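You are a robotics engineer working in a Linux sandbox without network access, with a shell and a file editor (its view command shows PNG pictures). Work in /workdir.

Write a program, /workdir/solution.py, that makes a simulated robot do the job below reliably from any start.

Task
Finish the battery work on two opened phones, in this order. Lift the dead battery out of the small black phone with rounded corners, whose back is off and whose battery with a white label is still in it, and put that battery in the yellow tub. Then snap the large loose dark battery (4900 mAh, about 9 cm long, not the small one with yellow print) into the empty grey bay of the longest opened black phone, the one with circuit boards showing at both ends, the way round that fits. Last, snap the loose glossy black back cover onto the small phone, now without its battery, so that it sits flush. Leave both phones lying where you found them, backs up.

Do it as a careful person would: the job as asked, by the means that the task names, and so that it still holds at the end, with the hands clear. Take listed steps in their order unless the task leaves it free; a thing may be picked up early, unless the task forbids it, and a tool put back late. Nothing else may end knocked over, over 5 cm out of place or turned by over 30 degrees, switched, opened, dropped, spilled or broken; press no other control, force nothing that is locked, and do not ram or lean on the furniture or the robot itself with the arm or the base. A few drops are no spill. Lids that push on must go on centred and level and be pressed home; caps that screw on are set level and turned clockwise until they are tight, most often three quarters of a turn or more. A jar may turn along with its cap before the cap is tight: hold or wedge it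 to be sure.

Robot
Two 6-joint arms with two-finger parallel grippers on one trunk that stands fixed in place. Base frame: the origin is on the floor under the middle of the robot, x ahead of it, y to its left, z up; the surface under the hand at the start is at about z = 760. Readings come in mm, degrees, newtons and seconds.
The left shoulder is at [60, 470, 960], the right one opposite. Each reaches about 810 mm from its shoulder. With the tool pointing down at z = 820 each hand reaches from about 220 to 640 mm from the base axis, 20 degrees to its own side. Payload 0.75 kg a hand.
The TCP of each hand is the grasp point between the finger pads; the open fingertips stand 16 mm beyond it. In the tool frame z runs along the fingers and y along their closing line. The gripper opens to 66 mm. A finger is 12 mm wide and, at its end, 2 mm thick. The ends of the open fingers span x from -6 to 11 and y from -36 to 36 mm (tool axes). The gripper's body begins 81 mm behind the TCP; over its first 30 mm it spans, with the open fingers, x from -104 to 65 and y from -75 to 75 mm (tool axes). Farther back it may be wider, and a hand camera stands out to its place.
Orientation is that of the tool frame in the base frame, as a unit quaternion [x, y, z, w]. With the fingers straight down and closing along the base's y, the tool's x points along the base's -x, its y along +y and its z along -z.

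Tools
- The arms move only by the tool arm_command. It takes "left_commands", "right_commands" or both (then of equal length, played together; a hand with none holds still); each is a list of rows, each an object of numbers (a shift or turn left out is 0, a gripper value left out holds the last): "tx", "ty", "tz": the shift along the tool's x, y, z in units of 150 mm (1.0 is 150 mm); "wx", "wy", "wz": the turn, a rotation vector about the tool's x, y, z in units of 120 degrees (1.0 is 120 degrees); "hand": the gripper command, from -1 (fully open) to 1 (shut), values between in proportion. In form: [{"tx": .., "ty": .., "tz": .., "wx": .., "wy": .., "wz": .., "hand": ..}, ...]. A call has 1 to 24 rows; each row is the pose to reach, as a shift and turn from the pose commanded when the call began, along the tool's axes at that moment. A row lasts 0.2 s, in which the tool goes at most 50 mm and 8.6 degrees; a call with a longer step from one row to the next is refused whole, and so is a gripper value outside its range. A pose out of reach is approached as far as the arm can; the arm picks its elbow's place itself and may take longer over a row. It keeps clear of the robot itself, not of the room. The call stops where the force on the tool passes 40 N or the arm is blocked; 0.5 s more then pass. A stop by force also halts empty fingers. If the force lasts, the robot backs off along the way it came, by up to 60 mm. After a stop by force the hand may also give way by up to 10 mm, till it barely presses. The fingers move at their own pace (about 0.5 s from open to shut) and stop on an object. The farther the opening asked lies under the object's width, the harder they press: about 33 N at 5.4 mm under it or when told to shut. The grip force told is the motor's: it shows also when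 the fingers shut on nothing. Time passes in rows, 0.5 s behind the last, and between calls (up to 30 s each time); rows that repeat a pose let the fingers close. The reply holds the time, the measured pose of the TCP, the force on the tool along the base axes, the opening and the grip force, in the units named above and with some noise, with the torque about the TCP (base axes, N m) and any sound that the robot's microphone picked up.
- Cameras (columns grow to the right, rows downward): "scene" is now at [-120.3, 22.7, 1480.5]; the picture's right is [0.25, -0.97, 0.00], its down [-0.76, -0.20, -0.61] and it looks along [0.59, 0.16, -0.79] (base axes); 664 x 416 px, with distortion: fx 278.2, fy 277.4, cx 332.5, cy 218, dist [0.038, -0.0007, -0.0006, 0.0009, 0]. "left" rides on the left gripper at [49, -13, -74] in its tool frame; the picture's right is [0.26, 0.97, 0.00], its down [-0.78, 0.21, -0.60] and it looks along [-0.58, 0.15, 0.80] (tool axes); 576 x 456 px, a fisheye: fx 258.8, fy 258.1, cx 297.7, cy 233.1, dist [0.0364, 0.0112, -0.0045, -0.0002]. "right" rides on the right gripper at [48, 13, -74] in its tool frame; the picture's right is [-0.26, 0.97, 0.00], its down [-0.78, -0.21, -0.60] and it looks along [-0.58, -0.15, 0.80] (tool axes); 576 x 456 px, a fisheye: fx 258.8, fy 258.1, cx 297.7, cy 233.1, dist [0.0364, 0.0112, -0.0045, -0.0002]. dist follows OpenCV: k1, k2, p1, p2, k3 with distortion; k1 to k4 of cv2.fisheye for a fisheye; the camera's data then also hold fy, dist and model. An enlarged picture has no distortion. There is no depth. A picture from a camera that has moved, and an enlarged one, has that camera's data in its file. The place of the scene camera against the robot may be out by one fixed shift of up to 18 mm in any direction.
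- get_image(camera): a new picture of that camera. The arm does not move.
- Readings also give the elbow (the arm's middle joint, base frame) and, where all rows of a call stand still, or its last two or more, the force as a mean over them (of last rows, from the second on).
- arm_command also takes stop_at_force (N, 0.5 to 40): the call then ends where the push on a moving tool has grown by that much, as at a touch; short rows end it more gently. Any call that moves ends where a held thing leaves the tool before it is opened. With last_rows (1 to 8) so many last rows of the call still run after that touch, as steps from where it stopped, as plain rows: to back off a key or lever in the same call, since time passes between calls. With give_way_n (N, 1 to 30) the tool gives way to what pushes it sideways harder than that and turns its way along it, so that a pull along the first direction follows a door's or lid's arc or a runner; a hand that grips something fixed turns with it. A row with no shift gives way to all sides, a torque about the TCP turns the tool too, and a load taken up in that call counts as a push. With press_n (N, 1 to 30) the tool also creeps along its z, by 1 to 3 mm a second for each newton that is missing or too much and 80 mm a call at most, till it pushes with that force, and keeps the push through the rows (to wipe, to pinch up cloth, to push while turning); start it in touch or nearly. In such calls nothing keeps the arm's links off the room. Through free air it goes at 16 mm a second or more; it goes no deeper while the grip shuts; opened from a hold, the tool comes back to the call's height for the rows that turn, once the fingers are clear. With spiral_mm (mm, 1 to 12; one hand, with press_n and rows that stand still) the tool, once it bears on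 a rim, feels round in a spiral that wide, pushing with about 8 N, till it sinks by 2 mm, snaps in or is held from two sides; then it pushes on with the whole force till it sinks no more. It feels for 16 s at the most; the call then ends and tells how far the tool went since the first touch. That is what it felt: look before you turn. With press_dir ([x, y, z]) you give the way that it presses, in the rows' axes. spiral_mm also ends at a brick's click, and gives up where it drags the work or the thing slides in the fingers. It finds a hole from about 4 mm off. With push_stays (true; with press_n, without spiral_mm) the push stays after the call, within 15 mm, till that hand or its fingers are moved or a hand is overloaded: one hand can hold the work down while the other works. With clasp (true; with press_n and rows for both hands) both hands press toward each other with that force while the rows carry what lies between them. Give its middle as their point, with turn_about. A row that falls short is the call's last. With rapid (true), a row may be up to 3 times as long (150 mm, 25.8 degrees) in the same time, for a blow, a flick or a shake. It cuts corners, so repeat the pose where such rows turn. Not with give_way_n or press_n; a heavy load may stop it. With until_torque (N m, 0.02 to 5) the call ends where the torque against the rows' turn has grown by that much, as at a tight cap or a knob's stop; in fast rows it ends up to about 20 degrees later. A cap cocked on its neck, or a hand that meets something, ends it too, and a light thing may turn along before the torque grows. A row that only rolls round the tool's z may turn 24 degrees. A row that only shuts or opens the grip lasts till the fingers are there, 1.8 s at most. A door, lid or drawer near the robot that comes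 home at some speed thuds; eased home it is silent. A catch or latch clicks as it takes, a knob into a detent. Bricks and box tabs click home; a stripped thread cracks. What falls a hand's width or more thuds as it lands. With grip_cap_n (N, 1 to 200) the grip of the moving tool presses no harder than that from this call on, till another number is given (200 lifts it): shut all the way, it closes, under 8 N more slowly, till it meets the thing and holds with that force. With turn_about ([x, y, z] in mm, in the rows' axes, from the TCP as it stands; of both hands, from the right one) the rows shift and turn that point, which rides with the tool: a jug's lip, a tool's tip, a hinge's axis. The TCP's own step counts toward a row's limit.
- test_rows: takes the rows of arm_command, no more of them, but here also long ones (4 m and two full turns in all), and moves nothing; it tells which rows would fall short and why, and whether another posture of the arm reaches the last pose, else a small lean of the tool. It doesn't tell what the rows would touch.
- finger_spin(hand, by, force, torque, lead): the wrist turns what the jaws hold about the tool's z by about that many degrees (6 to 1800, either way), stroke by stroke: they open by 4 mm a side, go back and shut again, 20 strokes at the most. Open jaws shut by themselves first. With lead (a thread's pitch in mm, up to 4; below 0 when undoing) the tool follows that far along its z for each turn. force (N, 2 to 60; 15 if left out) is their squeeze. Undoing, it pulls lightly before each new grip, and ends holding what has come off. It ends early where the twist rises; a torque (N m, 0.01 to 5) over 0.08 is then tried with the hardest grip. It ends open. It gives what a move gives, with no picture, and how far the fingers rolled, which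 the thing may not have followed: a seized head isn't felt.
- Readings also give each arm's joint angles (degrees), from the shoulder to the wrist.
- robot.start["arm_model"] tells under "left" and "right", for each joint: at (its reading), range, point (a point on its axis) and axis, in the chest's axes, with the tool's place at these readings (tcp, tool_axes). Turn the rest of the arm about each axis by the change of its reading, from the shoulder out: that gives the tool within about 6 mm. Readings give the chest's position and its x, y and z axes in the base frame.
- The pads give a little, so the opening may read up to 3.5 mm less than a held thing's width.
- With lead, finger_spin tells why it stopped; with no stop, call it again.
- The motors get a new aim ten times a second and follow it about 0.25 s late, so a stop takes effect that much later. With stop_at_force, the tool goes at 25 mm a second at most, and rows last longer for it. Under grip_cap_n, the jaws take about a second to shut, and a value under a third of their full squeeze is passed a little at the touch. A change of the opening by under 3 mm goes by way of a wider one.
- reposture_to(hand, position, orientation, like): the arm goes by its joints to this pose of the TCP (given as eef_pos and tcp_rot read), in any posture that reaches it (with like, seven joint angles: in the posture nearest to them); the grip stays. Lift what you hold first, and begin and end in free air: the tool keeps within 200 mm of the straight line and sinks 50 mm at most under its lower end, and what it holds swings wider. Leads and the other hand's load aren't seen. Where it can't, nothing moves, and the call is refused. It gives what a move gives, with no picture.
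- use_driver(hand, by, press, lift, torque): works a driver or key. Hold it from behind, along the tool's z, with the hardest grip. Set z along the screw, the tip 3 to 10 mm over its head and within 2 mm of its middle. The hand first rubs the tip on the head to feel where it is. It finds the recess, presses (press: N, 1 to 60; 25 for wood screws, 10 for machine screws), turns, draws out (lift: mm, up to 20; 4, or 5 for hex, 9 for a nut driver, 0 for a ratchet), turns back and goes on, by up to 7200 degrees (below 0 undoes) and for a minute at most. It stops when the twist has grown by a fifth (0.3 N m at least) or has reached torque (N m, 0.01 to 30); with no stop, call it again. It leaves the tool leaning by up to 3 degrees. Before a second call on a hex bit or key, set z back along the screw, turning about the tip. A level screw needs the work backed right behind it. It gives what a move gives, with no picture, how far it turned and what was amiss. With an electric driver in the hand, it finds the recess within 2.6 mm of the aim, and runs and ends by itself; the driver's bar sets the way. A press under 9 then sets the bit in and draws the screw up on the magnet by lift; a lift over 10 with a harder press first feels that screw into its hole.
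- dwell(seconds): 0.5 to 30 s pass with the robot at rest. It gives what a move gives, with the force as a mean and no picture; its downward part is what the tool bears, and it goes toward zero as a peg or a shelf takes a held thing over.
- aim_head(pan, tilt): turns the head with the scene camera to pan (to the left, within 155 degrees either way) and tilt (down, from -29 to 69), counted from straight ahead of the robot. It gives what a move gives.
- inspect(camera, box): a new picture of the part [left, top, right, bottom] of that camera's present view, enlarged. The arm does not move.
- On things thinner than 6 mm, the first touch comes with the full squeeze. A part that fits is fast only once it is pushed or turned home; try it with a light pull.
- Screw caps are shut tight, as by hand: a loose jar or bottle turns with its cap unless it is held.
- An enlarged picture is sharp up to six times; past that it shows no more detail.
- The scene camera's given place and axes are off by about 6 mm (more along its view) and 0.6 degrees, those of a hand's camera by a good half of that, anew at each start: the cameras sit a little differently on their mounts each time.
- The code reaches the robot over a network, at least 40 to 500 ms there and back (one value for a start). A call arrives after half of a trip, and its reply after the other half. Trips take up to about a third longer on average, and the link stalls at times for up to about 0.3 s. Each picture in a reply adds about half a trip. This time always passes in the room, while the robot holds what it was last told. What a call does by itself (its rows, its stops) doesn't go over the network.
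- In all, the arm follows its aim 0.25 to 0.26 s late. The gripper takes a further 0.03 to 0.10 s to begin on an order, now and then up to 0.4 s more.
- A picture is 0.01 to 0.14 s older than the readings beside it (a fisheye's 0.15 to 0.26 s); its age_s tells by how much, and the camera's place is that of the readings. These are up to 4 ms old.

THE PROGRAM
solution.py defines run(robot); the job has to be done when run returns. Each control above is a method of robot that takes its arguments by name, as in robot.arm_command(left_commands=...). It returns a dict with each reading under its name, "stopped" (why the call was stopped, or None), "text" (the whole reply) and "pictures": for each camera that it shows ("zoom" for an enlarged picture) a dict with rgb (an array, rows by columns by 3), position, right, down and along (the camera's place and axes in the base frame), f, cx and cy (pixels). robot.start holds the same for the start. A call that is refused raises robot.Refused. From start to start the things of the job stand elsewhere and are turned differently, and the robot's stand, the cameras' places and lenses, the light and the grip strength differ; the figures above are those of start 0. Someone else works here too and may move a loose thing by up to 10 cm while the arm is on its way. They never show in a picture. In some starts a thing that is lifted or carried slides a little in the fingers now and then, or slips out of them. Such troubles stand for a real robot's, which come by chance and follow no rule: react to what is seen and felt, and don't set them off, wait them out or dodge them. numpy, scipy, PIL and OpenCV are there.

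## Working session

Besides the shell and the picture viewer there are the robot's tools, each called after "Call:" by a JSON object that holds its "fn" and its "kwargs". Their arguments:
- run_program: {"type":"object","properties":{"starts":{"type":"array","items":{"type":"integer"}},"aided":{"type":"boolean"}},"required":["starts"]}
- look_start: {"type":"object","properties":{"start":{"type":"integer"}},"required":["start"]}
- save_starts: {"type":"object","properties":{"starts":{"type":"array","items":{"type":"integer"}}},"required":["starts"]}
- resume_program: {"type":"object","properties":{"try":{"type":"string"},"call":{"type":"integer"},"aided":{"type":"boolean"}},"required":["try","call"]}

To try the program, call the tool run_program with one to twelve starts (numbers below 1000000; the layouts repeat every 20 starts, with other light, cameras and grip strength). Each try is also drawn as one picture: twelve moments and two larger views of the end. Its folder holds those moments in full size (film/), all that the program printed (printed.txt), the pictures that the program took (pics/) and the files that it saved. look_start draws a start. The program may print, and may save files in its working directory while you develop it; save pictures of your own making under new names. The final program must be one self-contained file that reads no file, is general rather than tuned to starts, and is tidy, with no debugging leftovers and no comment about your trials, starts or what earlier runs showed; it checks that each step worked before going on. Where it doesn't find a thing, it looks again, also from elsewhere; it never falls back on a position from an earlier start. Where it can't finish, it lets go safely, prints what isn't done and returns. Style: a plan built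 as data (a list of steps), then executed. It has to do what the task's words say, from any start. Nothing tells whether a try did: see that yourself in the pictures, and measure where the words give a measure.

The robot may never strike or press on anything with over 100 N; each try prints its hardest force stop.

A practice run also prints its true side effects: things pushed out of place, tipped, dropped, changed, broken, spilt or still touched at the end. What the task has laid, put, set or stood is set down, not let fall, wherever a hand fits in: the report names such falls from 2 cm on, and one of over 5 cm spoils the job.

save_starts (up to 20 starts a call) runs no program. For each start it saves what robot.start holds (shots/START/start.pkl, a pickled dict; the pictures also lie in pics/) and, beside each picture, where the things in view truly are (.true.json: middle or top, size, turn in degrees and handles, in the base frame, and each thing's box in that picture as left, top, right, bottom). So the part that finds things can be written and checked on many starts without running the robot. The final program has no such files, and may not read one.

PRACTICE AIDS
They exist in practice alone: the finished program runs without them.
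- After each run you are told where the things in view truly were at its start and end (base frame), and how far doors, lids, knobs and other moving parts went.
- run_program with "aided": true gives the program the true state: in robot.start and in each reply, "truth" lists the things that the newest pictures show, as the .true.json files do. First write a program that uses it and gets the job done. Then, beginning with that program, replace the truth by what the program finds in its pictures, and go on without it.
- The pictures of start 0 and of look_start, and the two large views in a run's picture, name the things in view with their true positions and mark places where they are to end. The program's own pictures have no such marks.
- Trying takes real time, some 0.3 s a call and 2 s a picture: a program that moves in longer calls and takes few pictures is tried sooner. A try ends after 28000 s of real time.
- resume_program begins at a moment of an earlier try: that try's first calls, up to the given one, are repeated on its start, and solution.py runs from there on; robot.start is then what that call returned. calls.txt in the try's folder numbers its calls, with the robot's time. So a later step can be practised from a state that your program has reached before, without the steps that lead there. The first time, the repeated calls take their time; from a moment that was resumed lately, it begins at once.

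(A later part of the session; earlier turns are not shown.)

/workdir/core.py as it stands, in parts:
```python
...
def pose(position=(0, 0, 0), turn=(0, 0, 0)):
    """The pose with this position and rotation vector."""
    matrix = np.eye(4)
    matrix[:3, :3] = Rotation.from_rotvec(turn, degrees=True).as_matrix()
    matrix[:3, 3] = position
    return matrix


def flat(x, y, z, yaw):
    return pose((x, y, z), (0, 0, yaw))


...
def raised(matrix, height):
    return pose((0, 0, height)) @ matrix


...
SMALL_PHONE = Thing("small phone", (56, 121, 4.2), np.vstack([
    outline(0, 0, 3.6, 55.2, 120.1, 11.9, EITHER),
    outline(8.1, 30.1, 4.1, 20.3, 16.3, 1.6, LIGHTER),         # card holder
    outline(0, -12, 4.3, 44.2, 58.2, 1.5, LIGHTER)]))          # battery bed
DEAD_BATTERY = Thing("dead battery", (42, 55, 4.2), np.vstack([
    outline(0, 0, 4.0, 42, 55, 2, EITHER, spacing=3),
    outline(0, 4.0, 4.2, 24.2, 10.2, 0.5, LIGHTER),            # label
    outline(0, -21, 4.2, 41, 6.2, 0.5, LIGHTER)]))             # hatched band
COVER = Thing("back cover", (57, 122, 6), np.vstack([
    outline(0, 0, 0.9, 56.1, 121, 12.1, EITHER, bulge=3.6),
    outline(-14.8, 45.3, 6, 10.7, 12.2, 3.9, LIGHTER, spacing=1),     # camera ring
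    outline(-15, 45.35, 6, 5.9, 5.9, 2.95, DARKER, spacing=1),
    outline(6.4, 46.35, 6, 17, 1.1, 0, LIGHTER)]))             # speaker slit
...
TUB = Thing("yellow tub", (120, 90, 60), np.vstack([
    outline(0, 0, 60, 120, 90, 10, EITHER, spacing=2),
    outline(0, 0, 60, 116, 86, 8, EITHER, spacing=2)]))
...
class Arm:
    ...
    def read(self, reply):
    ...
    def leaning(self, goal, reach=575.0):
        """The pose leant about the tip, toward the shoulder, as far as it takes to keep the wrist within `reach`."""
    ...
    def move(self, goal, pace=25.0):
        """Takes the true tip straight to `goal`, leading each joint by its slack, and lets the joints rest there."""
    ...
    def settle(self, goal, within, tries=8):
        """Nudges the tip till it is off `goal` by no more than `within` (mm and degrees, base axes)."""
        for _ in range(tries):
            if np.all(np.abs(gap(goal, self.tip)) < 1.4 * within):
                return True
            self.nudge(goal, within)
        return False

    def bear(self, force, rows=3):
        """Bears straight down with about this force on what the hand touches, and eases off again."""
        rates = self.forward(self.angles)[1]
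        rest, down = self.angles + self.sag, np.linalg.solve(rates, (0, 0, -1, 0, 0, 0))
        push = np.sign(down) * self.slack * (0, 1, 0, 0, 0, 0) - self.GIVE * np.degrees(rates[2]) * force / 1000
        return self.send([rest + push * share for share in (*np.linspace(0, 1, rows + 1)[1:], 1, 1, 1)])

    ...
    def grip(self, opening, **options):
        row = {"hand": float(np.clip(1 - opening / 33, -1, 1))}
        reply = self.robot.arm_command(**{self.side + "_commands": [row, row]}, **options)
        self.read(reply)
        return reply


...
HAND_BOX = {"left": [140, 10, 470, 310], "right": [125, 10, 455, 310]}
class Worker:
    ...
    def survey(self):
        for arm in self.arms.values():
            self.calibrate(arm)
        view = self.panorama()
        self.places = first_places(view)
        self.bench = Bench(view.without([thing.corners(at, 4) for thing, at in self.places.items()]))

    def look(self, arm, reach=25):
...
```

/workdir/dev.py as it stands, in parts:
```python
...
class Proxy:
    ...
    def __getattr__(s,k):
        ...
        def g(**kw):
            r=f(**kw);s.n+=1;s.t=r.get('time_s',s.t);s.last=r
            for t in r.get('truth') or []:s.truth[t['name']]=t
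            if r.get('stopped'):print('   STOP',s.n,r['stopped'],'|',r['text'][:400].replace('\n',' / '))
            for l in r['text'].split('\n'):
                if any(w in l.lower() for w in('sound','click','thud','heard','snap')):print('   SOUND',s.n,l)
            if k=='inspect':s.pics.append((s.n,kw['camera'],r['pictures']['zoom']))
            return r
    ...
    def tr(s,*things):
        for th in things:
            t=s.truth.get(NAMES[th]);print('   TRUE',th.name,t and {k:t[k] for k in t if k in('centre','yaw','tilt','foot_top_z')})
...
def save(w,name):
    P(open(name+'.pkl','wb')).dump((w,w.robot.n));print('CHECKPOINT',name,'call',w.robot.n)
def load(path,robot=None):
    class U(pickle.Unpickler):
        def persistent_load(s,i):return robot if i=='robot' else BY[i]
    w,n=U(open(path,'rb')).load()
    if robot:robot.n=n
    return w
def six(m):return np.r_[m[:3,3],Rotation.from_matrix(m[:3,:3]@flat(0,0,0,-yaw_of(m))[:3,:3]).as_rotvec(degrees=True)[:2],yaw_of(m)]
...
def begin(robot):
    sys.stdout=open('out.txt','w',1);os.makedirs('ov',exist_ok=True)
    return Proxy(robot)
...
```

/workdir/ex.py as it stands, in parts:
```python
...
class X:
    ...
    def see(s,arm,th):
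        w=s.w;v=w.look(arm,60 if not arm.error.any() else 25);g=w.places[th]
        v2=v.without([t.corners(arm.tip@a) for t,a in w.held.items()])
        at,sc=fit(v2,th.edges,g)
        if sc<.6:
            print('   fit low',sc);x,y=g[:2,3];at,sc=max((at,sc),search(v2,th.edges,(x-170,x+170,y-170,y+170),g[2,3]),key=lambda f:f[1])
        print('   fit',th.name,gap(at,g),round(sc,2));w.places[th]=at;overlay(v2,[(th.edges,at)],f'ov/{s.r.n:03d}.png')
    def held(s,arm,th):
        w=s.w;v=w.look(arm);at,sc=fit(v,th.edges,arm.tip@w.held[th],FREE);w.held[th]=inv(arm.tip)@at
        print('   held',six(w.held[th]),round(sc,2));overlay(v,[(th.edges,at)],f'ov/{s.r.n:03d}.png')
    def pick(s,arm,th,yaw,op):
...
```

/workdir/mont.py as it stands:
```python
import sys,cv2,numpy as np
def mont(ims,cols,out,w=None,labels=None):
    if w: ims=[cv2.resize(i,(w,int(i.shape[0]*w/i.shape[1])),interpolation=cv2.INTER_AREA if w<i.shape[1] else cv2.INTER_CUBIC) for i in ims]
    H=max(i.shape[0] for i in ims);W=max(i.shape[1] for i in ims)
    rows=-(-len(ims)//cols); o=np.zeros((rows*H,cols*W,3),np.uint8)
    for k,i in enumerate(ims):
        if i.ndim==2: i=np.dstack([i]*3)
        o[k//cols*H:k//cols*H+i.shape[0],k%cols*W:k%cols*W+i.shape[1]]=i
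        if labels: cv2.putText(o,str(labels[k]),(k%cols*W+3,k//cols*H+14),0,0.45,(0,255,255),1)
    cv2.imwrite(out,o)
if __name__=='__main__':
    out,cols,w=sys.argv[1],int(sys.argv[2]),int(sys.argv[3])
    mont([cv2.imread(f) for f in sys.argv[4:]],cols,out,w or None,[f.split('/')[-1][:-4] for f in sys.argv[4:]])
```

View /workdir/v/a.png

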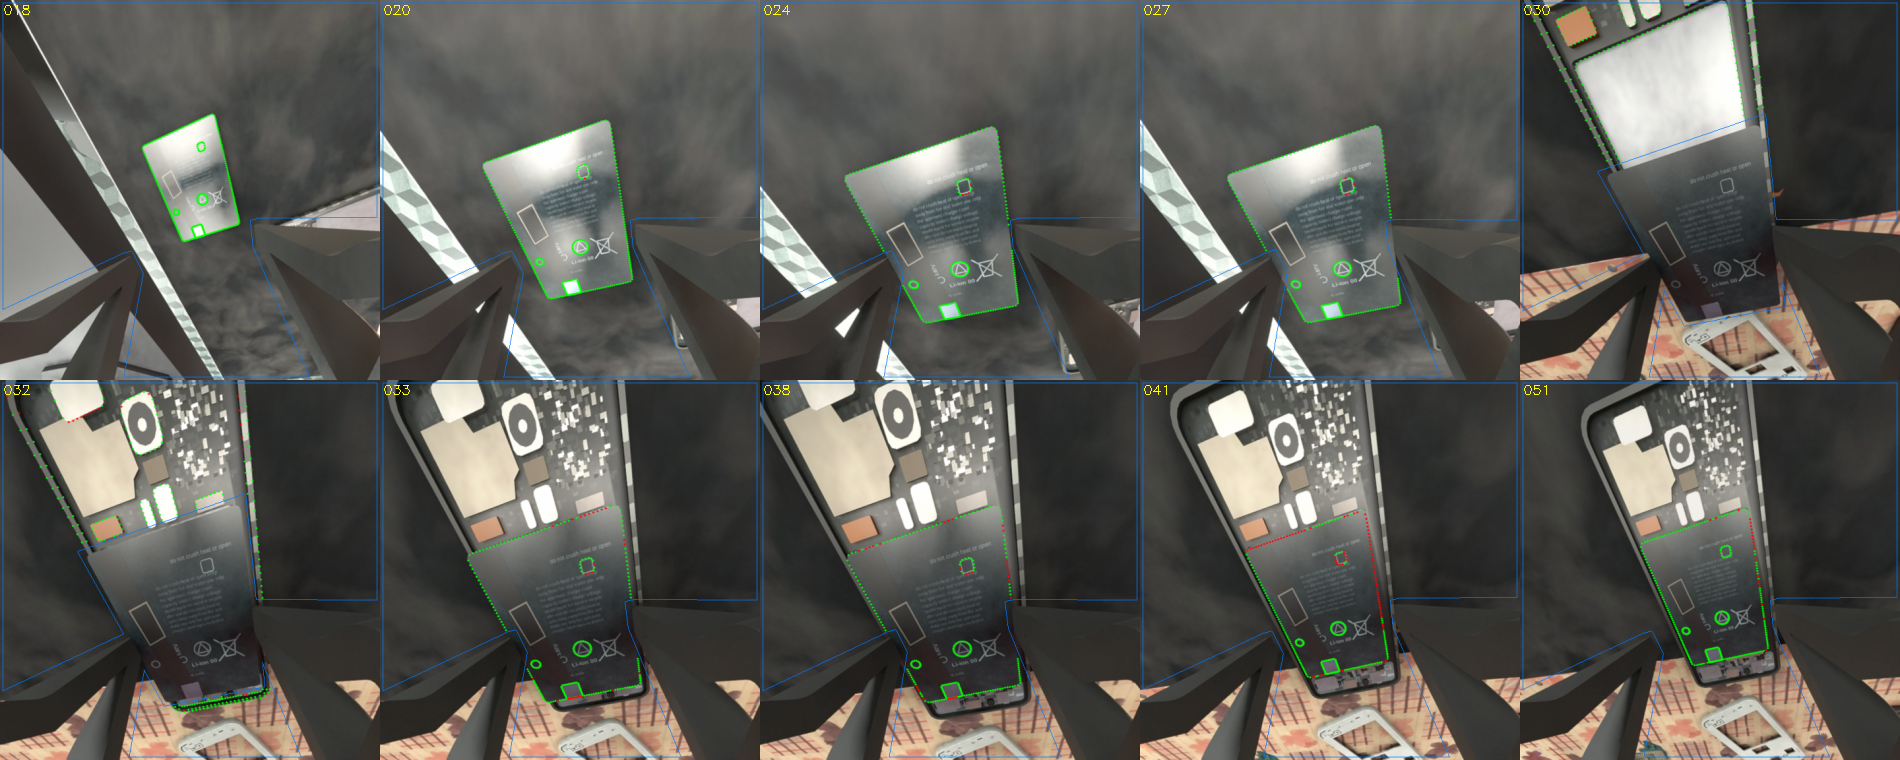

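```bash
cd /workdir && cat > solution.py <<'E'
import sys; sys.path.insert(0,'/workdir')
from ex import *
def run(robot):
    robot=begin(robot)
    cases=open('/workdir/cases.txt').read().split('\n');open('/workdir/cases.txt','w').write('\n'.join(cases[1:]));dx,dy,dyaw=eval(cases[0]);print('CASE',cases[0])
    w=load('/workdir/runs/018_start5/a.pkl',robot);arm=w.arms['right'];x=X(w);th=NEW_BATTERY
    S=lambda h:w.places[LONG_PHONE]@flat(-2+dx,-11+dy,3+h,dyaw)@inv(w.held[th])
    arm.move(S(20));x.see(arm,LONG_PHONE);arm.move(S(9));x.held(arm,th);arm.settle(S(6),W*.8)
    x.held(arm,th);print('REL',six(inv(w.places[LONG_PHONE]@flat(-2,-11,3,0))@arm.tip@w.held[th]));robot.tr(th,LONG_PHONE)
    arm.grip(66);del w.held[th];arm.move(raised(arm.tip,20));w.places[th]=w.places[LONG_PHONE]@flat(-2+dx,-11+dy,4,dyaw)
    def rel():
        x.see(arm,LONG_PHONE);v=w.look(arm);at,sc=fit(v,th.edges,w.places[th],FREE);print('REL',six(inv(w.places[LONG_PHONE]@flat(-2,-11,3,0))@at),sc);robot.tr(th,LONG_PHONE)
    rel()
    arm.grip(0);G=lambda h:w.places[th]@flat(0,0,h,-90)
    arm.move(G(7))
    for f in(3,10,20):
        r=arm.bear(f);print('BEAR',f,six(arm.tip),arm.force)
    arm.move(G(40));arm.grip(66);rel()
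E
printf '0,0,180\n2,0,0\n-1.5,0,0\n0,2,0\n' > cases.txt
```

```text
(no output)
```

Call:
{"fn": "resume_program", "kwargs": {"try": "018_start5", "call": 27, "aided": true}}

```text
start 5: the program ran to its end; ended at 80 s after 23 calls; force stops 0; side effects: none; picture: runs/019_start5/film.png
truly, at the start (base frame, mm): black smartphone middle [410.0, 50.0, 762.0], turned -90.0 degrees; old phone battery middle [398.0, 50.0, 766.0], turned -90.0 degrees; yellow dead cell tub middle [370.0, -90.0, 790.0], turned -90.0 degrees; opened smartphone middle [398.0, -337.0, 764.0], turned 95.0 degrees; black back cover middle [270.0, 70.0, 763.0], turned 0.0 degrees; steel screw tray middle [525.0, 120.0, 766.0], turned -86.0 degrees; large phone battery middle [260.0, -250.0, 762.0], turned 0.0 degrees; red socket switch middle [550.0, 303.0, 798.0], turned to -12.0 degrees (shut -12.0, open 12.0); white tablet middle [639.0, -125.0, 773.0], turned -95.0 degrees; black tablet middle [652.0, -135.0, 764.0], turned -93.0 degrees
truly, at the end (base frame, mm): black smartphone middle [410.0, 50.0, 762.0], turned -90.0 degrees; old phone battery middle [398.0, 50.0, 766.0], turned -90.0 degrees; yellow dead cell tub middle [370.0, -90.0, 790.0], turned -90.0 degrees; opened smartphone middle [398.0, -337.0, 764.0], turned 95.0 degrees; large phone battery middle [409.0, -338.0, 765.0], turned -85.0 degrees; white phone frame middle [577.0, -320.0, 764.0], turned -63.0 degrees; toothbrush middle [630.0, -500.0, 768.0], turned 86.0 degrees; white tablet middle [639.0, -125.0, 773.0], turned -95.0 degrees; black tablet middle [652.0, -135.0, 764.0], turned -93.0 degrees; phone chassis middle [712.0, -440.0, 763.0], turned -91.0 degrees; red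 socket switch middle [550.0, 303.0, 798.0], turned to -12.0 degrees (shut -12.0, open 12.0); silver screwdriver middle [646.0, -594.0, 765.0], turned -63.0 degrees; phone battery middle [753.0, -544.0, 762.0], turned -130.0 degrees; camera lens cover middle [781.0, -491.0, 762.0], turned -54.0 degrees; black silicone case middle [706.0, -636.0, 768.0], turned 140.0 degrees; black back cover middle [270.0, 70.0, 763.0], turned 0.0 degrees
truly, parts that move: red socket switch turns from -12 (shut) to 12 (open) degrees: -12 at the start, -12 to -12 on the way, -12 at the end
```

Call:
{"fn": "resume_program", "kwargs": {"try": "018_start5", "call": 27, "aided": true}}

```text
start 5: the program crashed; ended at 44 s after 1 calls; force stops 0; side effects: none; picture: runs/020_start5/film.png
truly, at the start (base frame, mm): black smartphone middle [410.0, 50.0, 762.0], turned -90.0 degrees; old phone battery middle [398.0, 50.0, 766.0], turned -90.0 degrees; yellow dead cell tub middle [370.0, -90.0, 790.0], turned -90.0 degrees; opened smartphone middle [398.0, -337.0, 764.0], turned 95.0 degrees; black back cover middle [270.0, 70.0, 763.0], turned 0.0 degrees; steel screw tray middle [525.0, 120.0, 766.0], turned -86.0 degrees; large phone battery middle [260.0, -250.0, 762.0], turned 0.0 degrees; red socket switch middle [550.0, 303.0, 798.0], turned to -12.0 degrees (shut -12.0, open 12.0); white tablet middle [639.0, -125.0, 773.0], turned -95.0 degrees; black tablet middle [652.0, -135.0, 764.0], turned -93.0 degrees
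truly, at the end (base frame, mm): black smartphone middle [410.0, 50.0, 762.0], turned -90.0 degrees; old phone battery middle [398.0, 50.0, 766.0], turned -90.0 degrees; yellow dead cell tub middle [370.0, -90.0, 790.0], turned -90.0 degrees; opened smartphone middle [398.0, -337.0, 764.0], turned 95.0 degrees; large phone battery middle [271.0, -259.0, 762.0], turned 8.0 degrees; white phone frame middle [577.0, -320.0, 764.0], turned -63.0 degrees; black back cover middle [270.0, 70.0, 763.0], turned 0.0 degrees; red socket switch middle [550.0, 303.0, 798.0], turned to -12.0 degrees (shut -12.0, open 12.0); main circuit board middle [590.0, -469.0, 761.0], turned -91.0 degrees; white tablet middle [639.0, -125.0, 773.0], turned -95.0 degrees; black tablet middle [652.0, -135.0, 764.0], turned -93.0 degrees; toothbrush middle [630.0, -500.0, 768.0], turned 86.0 degrees; steel screw tray middle [525.0, 120.0, 766.0], turned -86.0 degrees
truly, parts that move: red socket switch turns from -12 (shut) to 12 (open) degrees: -12 at the start, -12 to -12 on the way, -12 at the end
Traceback (most recent call last):
  File "solution.py", line 8, in run
    arm.move(S(20));x.see(arm,LONG_PHONE);arm.move(S(9));x.held(arm,th);arm.settle(S(6),W*.8)
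    ~~~~~~~~^^^^^^^
  File "/workdir/dev.py", line 52, in move
    r=_move(s,goal,*a,**k);print(f'  {s.robot.n} t{s.robot.t} move',s.side,six(goal),'miss',gap(s.tip,goal),'F',s.force,'w',s.opening);return r
  File "/workdir/core.py", line 538, in move
    self.send([*aims, aims[-1], aims[-1], aims[-1], end + self.sag])
    ~~~~~~~~~^^^^^^^^^^^^^^^^^^^^^^^^^^^^^^^^^^^^^^^^^^^^^^^^^^^^^^^
  File "/workdir/core.py", line 522, in send
    raise Trouble(f"the {self.side} hand was stopped: {reply['stopped']}")
core.Trouble: the right hand was stopped: stopped in row 8 (right hand): the held thing left the tool; the commanded pose is now the measured one
```

Call:
{"fn": "resume_program", "kwargs": {"try": "018_start5", "call": 27, "aided": true}}

```text
start 5: the program ran to its end; ended at 75 s after 23 calls; force stops 0; side effects: none; picture: runs/021_start5/film.png
truly, at the start (base frame, mm): black smartphone middle [410.0, 50.0, 762.0], turned -90.0 degrees; old phone battery middle [398.0, 50.0, 766.0], turned -90.0 degrees; yellow dead cell tub middle [370.0, -90.0, 790.0], turned -90.0 degrees; opened smartphone middle [398.0, -337.0, 764.0], turned 95.0 degrees; black back cover middle [270.0, 70.0, 763.0], turned 0.0 degrees; steel screw tray middle [525.0, 120.0, 766.0], turned -86.0 degrees; large phone battery middle [260.0, -250.0, 762.0], turned 0.0 degrees; red socket switch middle [550.0, 303.0, 798.0], turned to -12.0 degrees (shut -12.0, open 12.0); white tablet middle [639.0, -125.0, 773.0], turned -95.0 degrees; black tablet middle [652.0, -135.0, 764.0], turned -93.0 degrees
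truly, at the end (base frame, mm): black smartphone middle [410.0, 50.0, 762.0], turned -90.0 degrees; old phone battery middle [398.0, 50.0, 766.0], turned -90.0 degrees; yellow dead cell tub middle [370.0, -90.0, 790.0], turned -90.0 degrees; opened smartphone middle [397.0, -337.0, 764.0], turned 95.0 degrees; large phone battery middle [408.0, -338.0, 765.0], turned 95.0 degrees; white phone frame middle [577.0, -320.0, 764.0], turned -63.0 degrees; main circuit board middle [590.0, -469.0, 761.0], turned -91.0 degrees; toothbrush middle [630.0, -500.0, 768.0], turned 86.0 degrees; charging port board middle [659.0, -517.0, 761.0], turned -112.0 degrees; white tablet middle [639.0, -125.0, 773.0], turned -95.0 degrees; black tablet middle [652.0, -135.0, 764.0], turned -93.0 degrees; phone chassis middle [712.0, -440.0, 763.0], turned -91.0 degrees; silver screwdriver middle [646.0, -594.0, 765.0], turned -63.0 degrees; red socket switch middle [550.0, 303.0, 798.0], turned to -12.0 degrees (shut -12.0, open 12.0); small charging plug middle [627.0, -634.0, 763.0], turned 123.0 degrees; phone battery middle [753.0, -544.0, 762.0], turned -130.0 degrees
truly, parts that move: red socket switch turns from -12 (shut) to 12 (open) degrees: -12 at the start, -12 to -12 on the way, -12 at the end
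```

Call:
{"fn": "resume_program", "kwargs": {"try": "018_start5", "call": 27, "aided": true}}

```text
start 5: the program crashed; ended at 44 s after 1 calls; force stops 0; side effects: none; picture: runs/022_start5/film.png
truly, at the start (base frame, mm): black smartphone middle [410.0, 50.0, 762.0], turned -90.0 degrees; old phone battery middle [398.0, 50.0, 766.0], turned -90.0 degrees; yellow dead cell tub middle [370.0, -90.0, 790.0], turned -90.0 degrees; opened smartphone middle [398.0, -337.0, 764.0], turned 95.0 degrees; black back cover middle [270.0, 70.0, 763.0], turned 0.0 degrees; steel screw tray middle [525.0, 120.0, 766.0], turned -86.0 degrees; large phone battery middle [260.0, -250.0, 762.0], turned 0.0 degrees; red socket switch middle [550.0, 303.0, 798.0], turned to -12.0 degrees (shut -12.0, open 12.0); white tablet middle [639.0, -125.0, 773.0], turned -95.0 degrees; black tablet middle [652.0, -135.0, 764.0], turned -93.0 degrees
truly, at the end (base frame, mm): black smartphone middle [410.0, 50.0, 762.0], turned -90.0 degrees; old phone battery middle [398.0, 50.0, 766.0], turned -90.0 degrees; yellow dead cell tub middle [370.0, -90.0, 790.0], turned -90.0 degrees; opened smartphone middle [398.0, -337.0, 764.0], turned 95.0 degrees; large phone battery middle [288.0, -268.0, 762.0], turned 19.0 degrees; white phone frame middle [577.0, -320.0, 764.0], turned -63.0 degrees; black back cover middle [270.0, 70.0, 763.0], turned 0.0 degrees; red socket switch middle [550.0, 303.0, 798.0], turned to -12.0 degrees (shut -12.0, open 12.0); main circuit board middle [590.0, -469.0, 761.0], turned -91.0 degrees; white tablet middle [639.0, -125.0, 773.0], turned -95.0 degrees; black tablet middle [652.0, -135.0, 764.0], turned -93.0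 degrees; toothbrush middle [630.0, -500.0, 768.0], turned 86.0 degrees; charging port board middle [659.0, -517.0, 761.0], turned -112.0 degrees; phone chassis middle [712.0, -440.0, 763.0], turned -91.0 degrees; steel screw tray middle [525.0, 120.0, 766.0], turned -86.0 degrees
truly, parts that move: red socket switch turns from -12 (shut) to 12 (open) degrees: -12 at the start, -12 to -12 on the way, -12 at the end
Traceback (most recent call last):
  File "solution.py", line 8, in run
    arm.move(S(20));x.see(arm,LONG_PHONE);arm.move(S(9));x.held(arm,th);arm.settle(S(6),W*.8)
    ~~~~~~~~^^^^^^^
  File "/workdir/dev.py", line 52, in move
    r=_move(s,goal,*a,**k);print(f'  {s.robot.n} t{s.robot.t} move',s.side,six(goal),'miss',gap(s.tip,goal),'F',s.force,'w',s.opening);return r
  File "/workdir/core.py", line 538, in move
    self.send([*aims, aims[-1], aims[-1], aims[-1], end + self.sag])
    ~~~~~~~~~^^^^^^^^^^^^^^^^^^^^^^^^^^^^^^^^^^^^^^^^^^^^^^^^^^^^^^^
  File "/workdir/core.py", line 522, in send
    raise Trouble(f"the {self.side} hand was stopped: {reply['stopped']}")
core.Trouble: the right hand was stopped: stopped in row 11 (right hand): the held thing left the tool; the commanded pose is now the measured one
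```

```bash
cd /workdir && for d in $(ls -d runs/* | tail -4); do echo $d; grep -E 'CASE|REL|TRUE large|SOUND|BEAR|STOP' $d/out.txt | sed 's/  */ /g'; done
```

```text
runs/019_start5
CASE 0,0,180
REL [ 0.77 0.42 5.91 -0.21 0.26 179.67]
 TRUE large battery {'centre': [409.0, -338.0, 771.0], 'yaw': -85.0, 'tilt': 0, 'foot_top_z': [769.0, 773.0]}
REL [ 0.16 0.03 0.95 0.29 0.07 -179.58] 0.803358591131646
 TRUE large battery {'centre': [409.0, -338.0, 766.0], 'yaw': -84.0, 'tilt': 0, 'foot_top_z': [764.0, 768.0]}
 SOUND 44 heard: snap
BEAR 3 [ 411.38 -342.27 767.71 0.04 0.27 -174.5 ] [-2.1 -1.6 6.5]
BEAR 10 [ 411.49 -342.29 767.41 0.01 0.18 -174.51] [ 1.7 -0.9 17.1]
BEAR 20 [ 411.63 -342.31 767.21 -0.1 0.09 -174.48] [ 7.6 1.8 26.1]
REL [ -0.61 -0.29 1.03 -1.2 -1.14 179.52] 0.7789288889334873
 TRUE large battery {'centre': [409.0, -338.0, 765.0], 'yaw': -85.0, 'tilt': 0, 'foot_top_z': [763.0, 767.0]}
runs/020_start5
CASE 2,0,0
 STOP 28 stopped in row 8 (right hand): the held thing left the tool; the commanded pose is now the measured one | time_s: 43.6 / left_eef_pos: [326.0, 390.8, 1059.8] / left_tcp_rot: [-0.001, 0.983, -0.002, 0.181] / left_contact_force: [-0.8, 0.7, -1.9] / left_ft_torque: [-0.11, -0.17, -0.02] / left_gripper_width: 40.0 / left_finger_force: 0.1 / left_joint angles: [22.0, -28.4, 0.0, 119.5, -8.0, 69.5, 23.6] / left_elbow: [-24.0, 504.3, 1252.1] / right_eef_pos: [277.6, -259.8, 797.7] / right_tcp_rot: [0.603, 0.798, 0.008, 0.009] / r
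runs/021_start5
CASE -1.5,0,0
REL [-0.94 -0. 6.18 0.4 -0.18 -0.28]
 TRUE large battery {'centre': [409.0, -339.0, 771.0], 'yaw': 95.0, 'tilt': 0, 'foot_top_z': [769.0, 774.0]}
REL [-0.45 -0. 1.86 1.52 0.86 0.3 ] 0.7941336743814397
 TRUE large battery {'centre': [409.0, -338.0, 766.0], 'yaw': 95.0, 'tilt': 0, 'foot_top_z': [764.0, 768.0]}
BEAR 3 [ 412.14 -345.85 769.27 -0.03 0.24 5.34] [-2.4 -1.7 5.3]
 SOUND 45 heard: snap
BEAR 10 [ 411.44 -346.1 768.07 -0.22 0.23 5.28] [ 4.7 -0.2 15.9]
BEAR 20 [ 411.34 -346.02 767.97 -0.27 0.14 5.33] [ 9.2 2.3 23.2]
REL [-0.13 0.05 2.69 3.44 -1.04 0.08] 0.6528609468769047
 TRUE large battery {'centre': [408.0, -338.0, 765.0], 'yaw': 95.0, 'tilt': 0, 'foot_top_z': [763.0, 767.0]}
runs/022_start5
CASE 0,2,0
 STOP 28 stopped in row 11 (right hand): the held thing left the tool; the commanded pose is now the measured one | time_s: 44.2 / left_eef_pos: [326.0, 390.8, 1059.8] / left_tcp_rot: [-0.001, 0.983, -0.002, 0.181] / left_contact_force: [-0.8, 0.7, -1.8] / left_ft_torque: [-0.11, -0.17, -0.02] / left_gripper_width: 40.0 / left_finger_force: 0.1 / left_joint angles: [22.0, -28.4, 0.0, 119.5, -8.0, 69.5, 23.6] / left_elbow: [-24.0, 504.3, 1252.1] / right_eef_pos: [296.7, -272.7, 797.5] / right_tcp_rot: [0.519, 0.855, 0.005, 0.009] / r
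```

```bash
cd /workdir && python3 - <<'E'
s=open('dev.py').read()
s=s.replace("print('   STOP',s.n,r['stopped'],'|',r['text'][:400].replace('\\n',' / '))","print('   STOP',s.n,r['stopped'],{k:r[k] for k in r if k.endswith(('width','finger_force','contact_force'))})")
s=s.replace("print('   SOUND',s.n,l)","print('   SOUND',s.n,l,repr(r.get('heard')))")
open('dev.py','w').write(s)
E
cat runs/022_start5/printed.txt | tail -5; tail -3 runs/022_start5/out.txt | cut -c1-200
cat > solution.py <<'E'
import sys; sys.path.insert(0,'/workdir')
from ex import *
def run(robot):
    robot=begin(robot)
    w=Worker(robot);w.survey();arm=w.arms['left'];x=X(w);th=DEAD_BATTERY
    x.pick(arm,th,90,52);save(w,'a');base=arm.tip
    arm.move(raised(base,7)@pose(turn=(0,10,0)));
    for f in(2,4,7):
        if 'pop' in arm.heard:break
        arm.bear(f);print('BEAR',f,six(arm.tip),arm.force)
    arm.move(raised(base,18));x.held(arm,th);robot.tr(th,SMALL_PHONE)
    arm.move(raised(base,85));tub=w.places[TUB];T=lambda h:arm.leaning(flat(tub[0,3],tub[1,3]-5,763+h,0))
    arm.move(T(85));x.see(arm,TUB);x.held(arm,th);arm.move(T(60));arm.move(T(12));robot.inspect(camera='left',box=HAND_BOX['left']);robot.tr(th,TUB);arm.move(T(6));robot.inspect(camera='left',box=HAND_BOX['left']);robot.tr(th,TUB)
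    arm.grip(50);del w.held[th];del w.places[th];arm.move(T(90));w.look(arm);robot.tr(th,TUB)
    th=COVER;x.pick(arm,th,90,66);arm.move(raised(arm.tip,20));x.held(arm,th);robot.tr(th);save(w,'b')
    S=lambda h,dy=0:w.places[SMALL_PHONE]@flat(0,dy,4.2+h,0)@inv(w.held[th])
    arm.move(S(20,70));x.see(arm,SMALL_PHONE);arm.move(S(8));x.held(arm,th);arm.settle(S(5),W);save(w,'c')
    arm.move(S(-1));x.held(arm,th);print(six(inv(S(0))@arm.tip));robot.tr(th,SMALL_PHONE)
    arm.grip(66);del w.held[th];arm.move(raised(arm.tip,20));w.places[th]=w.places[SMALL_PHONE]@flat(0,0,4.2,0);x.see(arm,th);robot.tr(th,SMALL_PHONE);save(w,'d')
    arm.grip(0);G=lambda h:w.places[th]@flat(0,0,h,90)
    arm.move(G(8))
    for f in(3,10,20):
        r=arm.bear(f);print('BEAR',f,six(arm.tip),arm.force)
    arm.move(G(40));arm.grip(66);x.see(arm,th);robot.tr(th,SMALL_PHONE)
E
```

```text
    self.send([*aims, aims[-1], aims[-1], aims[-1], end + self.sag])
    ~~~~~~~~~^^^^^^^^^^^^^^^^^^^^^^^^^^^^^^^^^^^^^^^^^^^^^^^^^^^^^^^
  File "/workdir/core.py", line 522, in send
    raise Trouble(f"the {self.side} hand was stopped: {reply['stopped']}")
core.Trouble: the right hand was stopped: stopped in row 11 (right hand): the held thing left the tool; the commanded pose is now the measured one
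CASE 0,2,0
   STOP 28 stopped in row 11 (right hand): the held thing left the tool; the commanded pose is now the measured one | time_s: 44.2 / left_eef_pos: [326.0, 390.8, 1059.8] / left_tcp_rot: [-0.001, 0.983
```

Call:
{"fn": "run_program", "kwargs": {"starts": [9], "aided": true}}

```text
start 9: the program ran to its end; ended at 144 s after 83 calls; force stops 0; side effects: none; picture: runs/023_start9/film.png
truly, at the start (base frame, mm): black smartphone middle [460.0, 100.0, 762.0], turned -90.0 degrees; old phone battery middle [448.0, 100.0, 766.0], turned -90.0 degrees; yellow dead cell tub middle [420.0, -40.0, 790.0], turned -90.0 degrees; opened smartphone middle [430.0, -311.0, 764.0], turned -163.0 degrees; black back cover middle [320.0, 120.0, 763.0], turned 0.0 degrees; large phone battery middle [310.0, -200.0, 762.0], turned 0.0 degrees; steel screw tray middle [575.0, 170.0, 766.0], turned -86.0 degrees; white phone frame middle [627.0, -270.0, 764.0], turned -63.0 degrees; red socket switch middle [600.0, 353.0, 798.0], turned to -12.0 degrees (shut -12.0, open 12.0)
truly, at the end (base frame, mm): black smartphone middle [463.0, 99.0, 762.0], turned -90.0 degrees; old phone battery middle [419.0, -44.0, 764.0], turned -89.0 degrees; yellow dead cell tub middle [418.0, -36.0, 790.0], turned -92.0 degrees; opened smartphone middle [430.0, -311.0, 764.0], turned -163.0 degrees; black back cover middle [416.0, 102.0, 766.0], turned 90.0 degrees; steel screw tray middle [575.0, 170.0, 766.0], turned -86.0 degrees; red socket switch middle [600.0, 353.0, 798.0], turned to -12.0 degrees (shut -12.0, open 12.0); large phone battery middle [310.0, -200.0, 762.0], turned 0.0 degrees; white tablet middle [689.0, -75.0, 773.0], turned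 -95.0 degrees; black tablet middle [702.0, -85.0, 764.0], turned -93.0 degrees; purple wire middle [824.0, 106.0, 762.0]; stripped donor phone middle [800.0, 250.0, 763.0], turned -15.0 degrees; white phone frame middle [627.0, -270.0, 764.0], turned -63.0 degrees; main circuit board middle [640.0, -419.0, 761.0], turned -91.0 degrees
truly, parts that move: red socket switch turns from -12 (shut) to 12 (open) degrees: -12 at the start, -12 to -12 on the way, -12 at the end
```

```bash
cd /workdir && d=$(ls -d runs/* | tail -1); echo $d; cat $d/out.txt | sed 's/  */ /g'; python3 mont.py v/a.png 5 380 $(ls $d/ov/*.png | tail -15)
```

```text
runs/023_start9
 2 t5.1 move left [ 330. 390. 1040. 0. -21. 0.] miss [-0.7 -0.19 5.37 -0.25 -0.04 -0.25] F [-1.1 0.6 -1.4] w 40.0
 5 t9.9 move right [ 330. -390. 1040. 0. -21. 0.] miss [-1.45 0.67 3.16 0.29 0.11 0.39] F [0.8 0.5 4.7] w 40.0
[('yellow tub', 0.71), ('dead battery', 0.96), ('long phone', 0.88), ('small phone', 0.91), ('large battery', 1.0)]
0.8819593356800653 [ 0. 0. -16.77 0.46 0.19 -0. ]
 16 t30.1 move left [452.9 98.77 874.2 -0. -0. 0.3 ] miss [ -4.95 1.04 -11.54 0.88 1.28 0.24] F [-9.5 8.6 -3.3] w 52.1
 17 look left tip [451.2 100.31 864.12 -0.45 3.05 2.15] derr [ 3.25 0.5 1.46 -1.26 1.77 1.64] area 42961 cpu 0.3
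 fit dead battery [-0.13 0.31 -0. 0. 0. -0.17] 0.91
 18 t33.4 move left [452.77 99.07 786.2 -0. -0. 0.14] miss [ 0.19 0.36 -1.1 0.2 0.05 0.11] F [-9.5 9.2 -1.6] w 52.1
 19 look left tip [453.25 100.01 784.72 0.3 0.04 0.67] derr [ 0.29 0.57 -0.37 0.1 -0.02 0.43] area 11939 cpu 0.2
 fit dead battery [ 0.02 -0.03 -0. 0. 0. -0.01] 0.84
 20 t36.0 move left [452.79 99.04 772.4 -0. -0. 0.13] miss [-1.02 -0.48 1.92 0.02 -0.1 0.05] F [-11.8 11.2 0.4] w 52.1
 21 nudge miss [ 0.05 -0.64 -0.29 0.15 -0.34 -0.01] F [-9.8 10.5 -0.4]
 22 t39.4 move left [452.79 99.04 762.7 -0. -0. 0.13] miss [ 0.33 -1.14 1.91 -0.22 -0.32 0.08] F [ 3.7 -4.1 2.5] w 52.1
 23 look left tip [453.15 98.26 764.91 -0.16 -0.29 0.24] derr [0.03 0.36 0.3 0.06 0.02 0.03] area 8276 cpu 0.1
 fit dead battery [ 0.18 -0.1 -0. -0. 0. 0.03] 0.97
 down [ 0.17 -0.69 0.71 -0.16 -0.29 0.08]
 gripped 41.0
CHECKPOINT a call 24
 SOUND 25 heard: pop 'pop'
 25 t43.0 move left [453.15 98.26 772.11 -0.2 9.71 0.21] miss [ 1.18 1.29 -0.7 -0.01 0.16 -0.01] F [-7.1 5.5 -0.6] w 41.0
 26 t45.1 move left [453.15 98.26 783.11 -0.16 -0.29 0.24] miss [-1.13 -0.55 -4.59 0.14 0.08 -0.1 ] F [ 13.3 -11.8 -2.4] w 41.0
 27 look left tip [451.86 97.66 778.3 -0.02 -0.18 0.17] derr [-0.16 -0.05 -0.22 0. 0.03 0.03] area 9806 cpu 0.1
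 held [ 0.39 0.27 -1.21 0.47 -3.79 -89.7 ] 0.92
 TRUE dead battery {'centre': [447.0, 99.0, 780.0], 'yaw': -90.0, 'tilt': 4, 'foot_top_z': [776.0, 784.0]}
 TRUE small phone {'centre': [461.0, 100.0, 762.0], 'yaw': -91.0, 'tilt': 0, 'foot_top_z': [760.0, 764.0]}
 28 t48.4 move left [453.15 98.26 850.11 -0.16 -0.29 0.24] miss [ 1.87 -0.05 -1.92 -0. -0.09 -0.12] F [ 5.1 -4. -2.3] w 41.0
 29 t51.5 move left [425.28 -45.91 848. -14.57 -10.58 1.34] miss [-0.4 0.03 2.84 0.3 -0.04 0.12] F [-9.9 15.3 -2.8] w 41.0
 30 look left tip [427.03 -44.55 850.13 -14.32 -10.22 0.85] derr [ 2.15 1.33 -0.7 0.05 0.28 -0.55] area 25144 cpu 0.2
 fit yellow tub [ 0.14 0.05 -0. 0. -0. -0.03] 0.88
 31 look left tip [427.02 -44.56 850.47 -14.31 -10.21 0.85] derr [-0.01 -0.01 0.34 0.01 0.01 0.01] area 24951 cpu 0.2
 held [ 0.26 0.16 -1.01 -0.32 -3.5 -89.9 ] 0.87
 32 t54.9 move left [425.28 -45.91 823. -13.77 -9.97 1.2 ] miss [-0.72 2.84 -4.1 0.57 0.05 0.12] F [-4.1 3.7 -3.3] w 41.0
 33 t57.3 move left [425.28 -45.91 775. -12.97 -9.37 1.06] miss [-0.36 0.09 2.39 -0.12 -0.1 -0.16] F [-9.6 15.6 -0.9] w 41.0
 TRUE dead battery {'centre': [420.0, -45.0, 779.0], 'yaw': -91.0, 'tilt': 18, 'foot_top_z': [766.0, 792.0]}
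 TRUE yellow tub {'centre': [420.0, -40.0, 790.0], 'yaw': -90.0, 'tilt': 0, 'foot_top_z': [760.0, 820.0]}
 35 t59.6 move left [425.28 -45.91 769. -12.97 -9.37 1.06] miss [ 0.44 -1.07 4.2 -0.41 -0.16 -0.02] F [-1. 0.7 0.4] w 41.0
 TRUE dead battery {'centre': [421.0, -46.0, 775.0], 'yaw': -91.0, 'tilt': 19, 'foot_top_z': [762.0, 787.0]}
 TRUE yellow tub {'centre': [420.0, -40.0, 790.0], 'yaw': -90.0, 'tilt': 0, 'foot_top_z': [760.0, 820.0]}
 38 t64.3 move left [425.28 -45.91 853. -14.57 -10.58 1.34] miss [ 0.88 -1.61 -0.49 -0.26 0.15 -0.02] F [ 7.9 -11.7 0.6] w 50.0
 39 look left tip [426.06 -47.74 852.29 -14.8 -10.42 1.26] derr [-0.11 -0.22 -0.23 0.05 -0.02 -0.11] area 32339 cpu 0.2
 TRUE dead battery {'centre': [419.0, -44.0, 764.0], 'yaw': -89.0, 'tilt': 0, 'foot_top_z': [762.0, 766.0]}
 TRUE yellow tub {'centre': [418.0, -36.0, 790.0], 'yaw': -92.0, 'tilt': 0, 'foot_top_z': [760.0, 820.0]}
 41 t71.6 move left [324.34 118.38 870. -0. 0. 90.28] miss [ 2.3 -0.76 7.9 -1.12 -0.65 0.29] F [ 5.2 -6.4 2.3] w 65.9
 42 look left tip [325.51 115.44 877.9 -1.03 -1. 91.23] derr [-1.12 -2.18 0. 0.06 -0.34 0.67] area 47898 cpu 0.4
 fit back cover [ 0.59 0.83 -0. -0. -0. 0.61] 0.78
 43 t75.3 move left [324.93 119.22 782. -0. 0. 90.89] miss [-4.3 3.38 -5.19 0.92 0.77 -0.22] F [-0.6 0.7 -1.8] w 65.9
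 44 look left tip [321.23 122.96 777.17 1.12 0.59 91.14] derr [ 0.61 0.36 0.36 0.2 -0.19 0.47] area 11166 cpu 0.1
 fit back cover [-0.09 0.11 -0. 0. -0. -0.18] 0.62
 45 t77.7 move left [324.84 119.33 770. -0. -0. 90.71] miss [-0.93 0.93 -2.41 0.38 0.19 -0.08] F [ 0.9 1.6 -2.2] w 65.9
 46 nudge miss [ 0.41 -1.26 1.72 -0.21 -0.27 0.02] F [-2.3 3.2 -0.9]
 47 nudge miss [-0.57 -0.34 -2.39 0.12 0.01 0.09] F [ 3. -4.8 -3.6]
 48 nudge miss [ 1.03 -2.55 3.74 -0.47 -0.65 0.1 ] F [ 5.5 -7.2 0.4]
 49 nudge miss [-0.6 0.8 0.1 0.37 -0.19 0.15] F [-1.6 2.4 -2.7]
 50 nudge miss [ 0.37 -0.89 0.22 -0.01 -0.47 0.14] F [ 2.8 -4.7 -0.5]
 51 nudge miss [-0.45 0.67 -0.39 0.22 -0.38 0.06] F [-2.6 3.1 -2.3]
 52 t88.7 move left [324.84 119.33 758.5 -0. -0. 90.71] miss [ 0.55 -0.35 2.12 -0.2 -0.12 -0.33] F [ 3.4 -4.9 1. ] w 65.9
 53 look left tip [325.54 119.22 760.8 -0.21 -0.21 90.45] derr [ 0.16 0.24 0.18 -0.01 -0.09 0.06] area 8585 cpu 0.1
 fit low 0.5994896227549007
 fit back cover [-0.06 -0.04 0. -0. -0. -0.03] 0.6
 down [-0.08 -0.76 0.8 -0.21 0.21 -0.24]
 gripped 55.9
 55 t93.5 move left [325.48 119.1 780.8 -0.25 -0.31 90.54] miss [ 0.93 -1.35 0.61 -0.2 -0.16 0.05] F [ 3.7 -5.4 -1.7] w 55.9
 56 look left tip [326.46 117.88 781.16 -0.4 -0.43 90.46] derr [ 0.04 0.12 -0.24 0.05 0.04 -0.13] area 7247 cpu 0.1
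 held [ -0.17 0.09 -0.58 0.5 -1.12 -89.89] 0.63
 TRUE back cover {'centre': [321.0, 119.0, 784.0], 'yaw': 0.0, 'tilt': 0, 'foot_top_z': [781.0, 787.0]}
CHECKPOINT b call 56
 58 t100.4 move left [535.01 99.37 784.78 -0.5 1.12 0.06] miss [ 1.81 -1.13 3.37 -0.08 -0.03 0.23] F [-16.1 13.6 1.6] w 55.9
 59 look left tip [535.49 98.17 788.23 -1.32 1.25 -0.87] derr [-1.34 -0.06 0.08 -0.74 0.17 -1.16] area 8602 cpu 0.1
 fit low 0.42723291977608585
 fit small phone [-43.28 0.34 -0. 0. 0. 179.31] 0.49
 61 t111.3 move left [421.37 99.68 772.78 0.49 -1.13 179.37] miss [-7.59 7.55 -4.18 -0.08 -0.09 -0.49] F [ 1.6 -1.6 -2.7] w 55.9
 62 look left tip [415.96 108.72 768.24 1.04 -1.34 179.86] derr [ 2.17 1.5 -0.36 0.61 -0.15 1.01] area 4295 cpu 0.1
 held [ -0.94 0.61 -0.63 -0.29 -0.38 -90.38] 0.84
 63 nudge miss [-2.27 2.46 -1.89 0.39 -0.95 0.19] F [-7.7 8.6 0.2]
 64 nudge miss [-1.36 1.11 -2.47 -0.04 -1.34 -0.24] F [ 4.1 -4.1 -3.7]
 65 nudge miss [-0.28 0.93 -0.69 -1.08 -0.98 -0.19] F [ 5.3 -5.6 -1.4]
 66 nudge miss [-0.81 0.38 -0.8 -1.28 -0.83 0.19] F [-2.2 2.1 -0.5]
 67 nudge miss [-0.34 0.91 -0.38 -1.21 -1.09 0.2 ] F [ 1.3 -0.9 -1.6]
 68 nudge miss [ 0.11 0.33 -1.47 -1.44 -1.32 -0.1 ] F [ 3. -2.9 -1.2]
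 69 nudge miss [-0.5 -0.32 -0.57 -1.64 -1.27 -0.12] F [ 1.6 -1.9 -0.8]
 70 nudge miss [-0.51 -0.19 -0.47 -1.54 -1.31 -0.22] F [-2.5 1.6 0.3]
CHECKPOINT c call 70
 71 t125.7 move left [420.61 100.21 763.82 -0.29 -0.38 179.86] miss [-0.99 1.35 0.75 0.24 0.17 0.29] F [-9.9 10.1 -0.1] w 55.9
 72 look left tip [ 419.44 101.34 764.97 0. -0.21 -179.95] derr [-0.18 -0.22 0.4 0.05 -0.01 -0.1 ] area 4064 cpu 0.1
 held [ -1.05 0.51 -0.9 -0.19 -0.56 -90.49] 0.87
[ 1.06 -1.23 -0.11 -0.19 -0.34 0.08]
 TRUE back cover {'centre': [415.0, 102.0, 768.0], 'yaw': 90.0, 'tilt': 1, 'foot_top_z': [764.0, 771.0]}
 TRUE small phone {'centre': [462.0, 100.0, 762.0], 'yaw': -91.0, 'tilt': 0, 'foot_top_z': [760.0, 764.0]}
 74 t129.5 move left [ 419.46 101.12 785.67 0.02 -0.19 -179.96] miss [-0.97 1.29 -1.01 0.3 0.23 0.07] F [-8. 8.1 -1.9] w 65.9
 75 look left tip [ 418.67 102.28 784.47 0.01 -0.14 -179.89] derr [ 0.18 -0.13 -0.19 -0.32 -0.18 -0.01] area 7925 cpu 0.1
 fit low 0.5476854981858285
 fit back cover [ 0.11 1.18 -0. 0. -0. 0.01] 0.55
 TRUE back cover {'centre': [415.0, 102.0, 766.0], 'yaw': 90.0, 'tilt': 3, 'foot_top_z': [760.0, 773.0]}
 TRUE small phone {'centre': [462.0, 100.0, 762.0], 'yaw': -91.0, 'tilt': 0, 'foot_top_z': [760.0, 764.0]}
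CHECKPOINT d call 75
 77 t134.2 move left [421.66 100.77 772.2 -0. -0. 179.49] miss [-0.74 0.38 -2.06 0.2 0.28 0.04] F [ 2.7 -2.9 -0.7] w 0.0
BEAR 3 [421.47 100.88 769.35 0.04 0.12 179.55] [ 3. -4.3 9.8]
BEAR 10 [421.29 101.17 769.16 0.01 0.13 179.58] [-6. 6.2 14.7]
BEAR 20 [421.09 101.37 768.96 -0.04 0.09 179.57] [ 8. -10.4 25.4]
 81 t142.3 move left [421.66 100.77 804.2 -0. -0. 179.49] miss [ 0.62 -0.58 -2.64 0.06 0.09 -0.2 ] F [ 5.1 -6.6 -0.4] w 0.0
 83 look left tip [422.22 99.81 801.75 0.07 0.28 179.24] derr [-0.05 -0.17 0.09 0.1 0.15 -0.1 ] area 12969 cpu 0.2
 fit back cover [ 0.33 -0.17 -0. -0. -0. 0.02] 0.67
 TRUE back cover {'centre': [416.0, 102.0, 766.0], 'yaw': 90.0, 'tilt': 3, 'foot_top_z': [760.0, 773.0]}
 TRUE small phone {'centre': [463.0, 99.0, 762.0], 'yaw': -90.0, 'tilt': 0, 'foot_top_z': [760.0, 764.0]}
```

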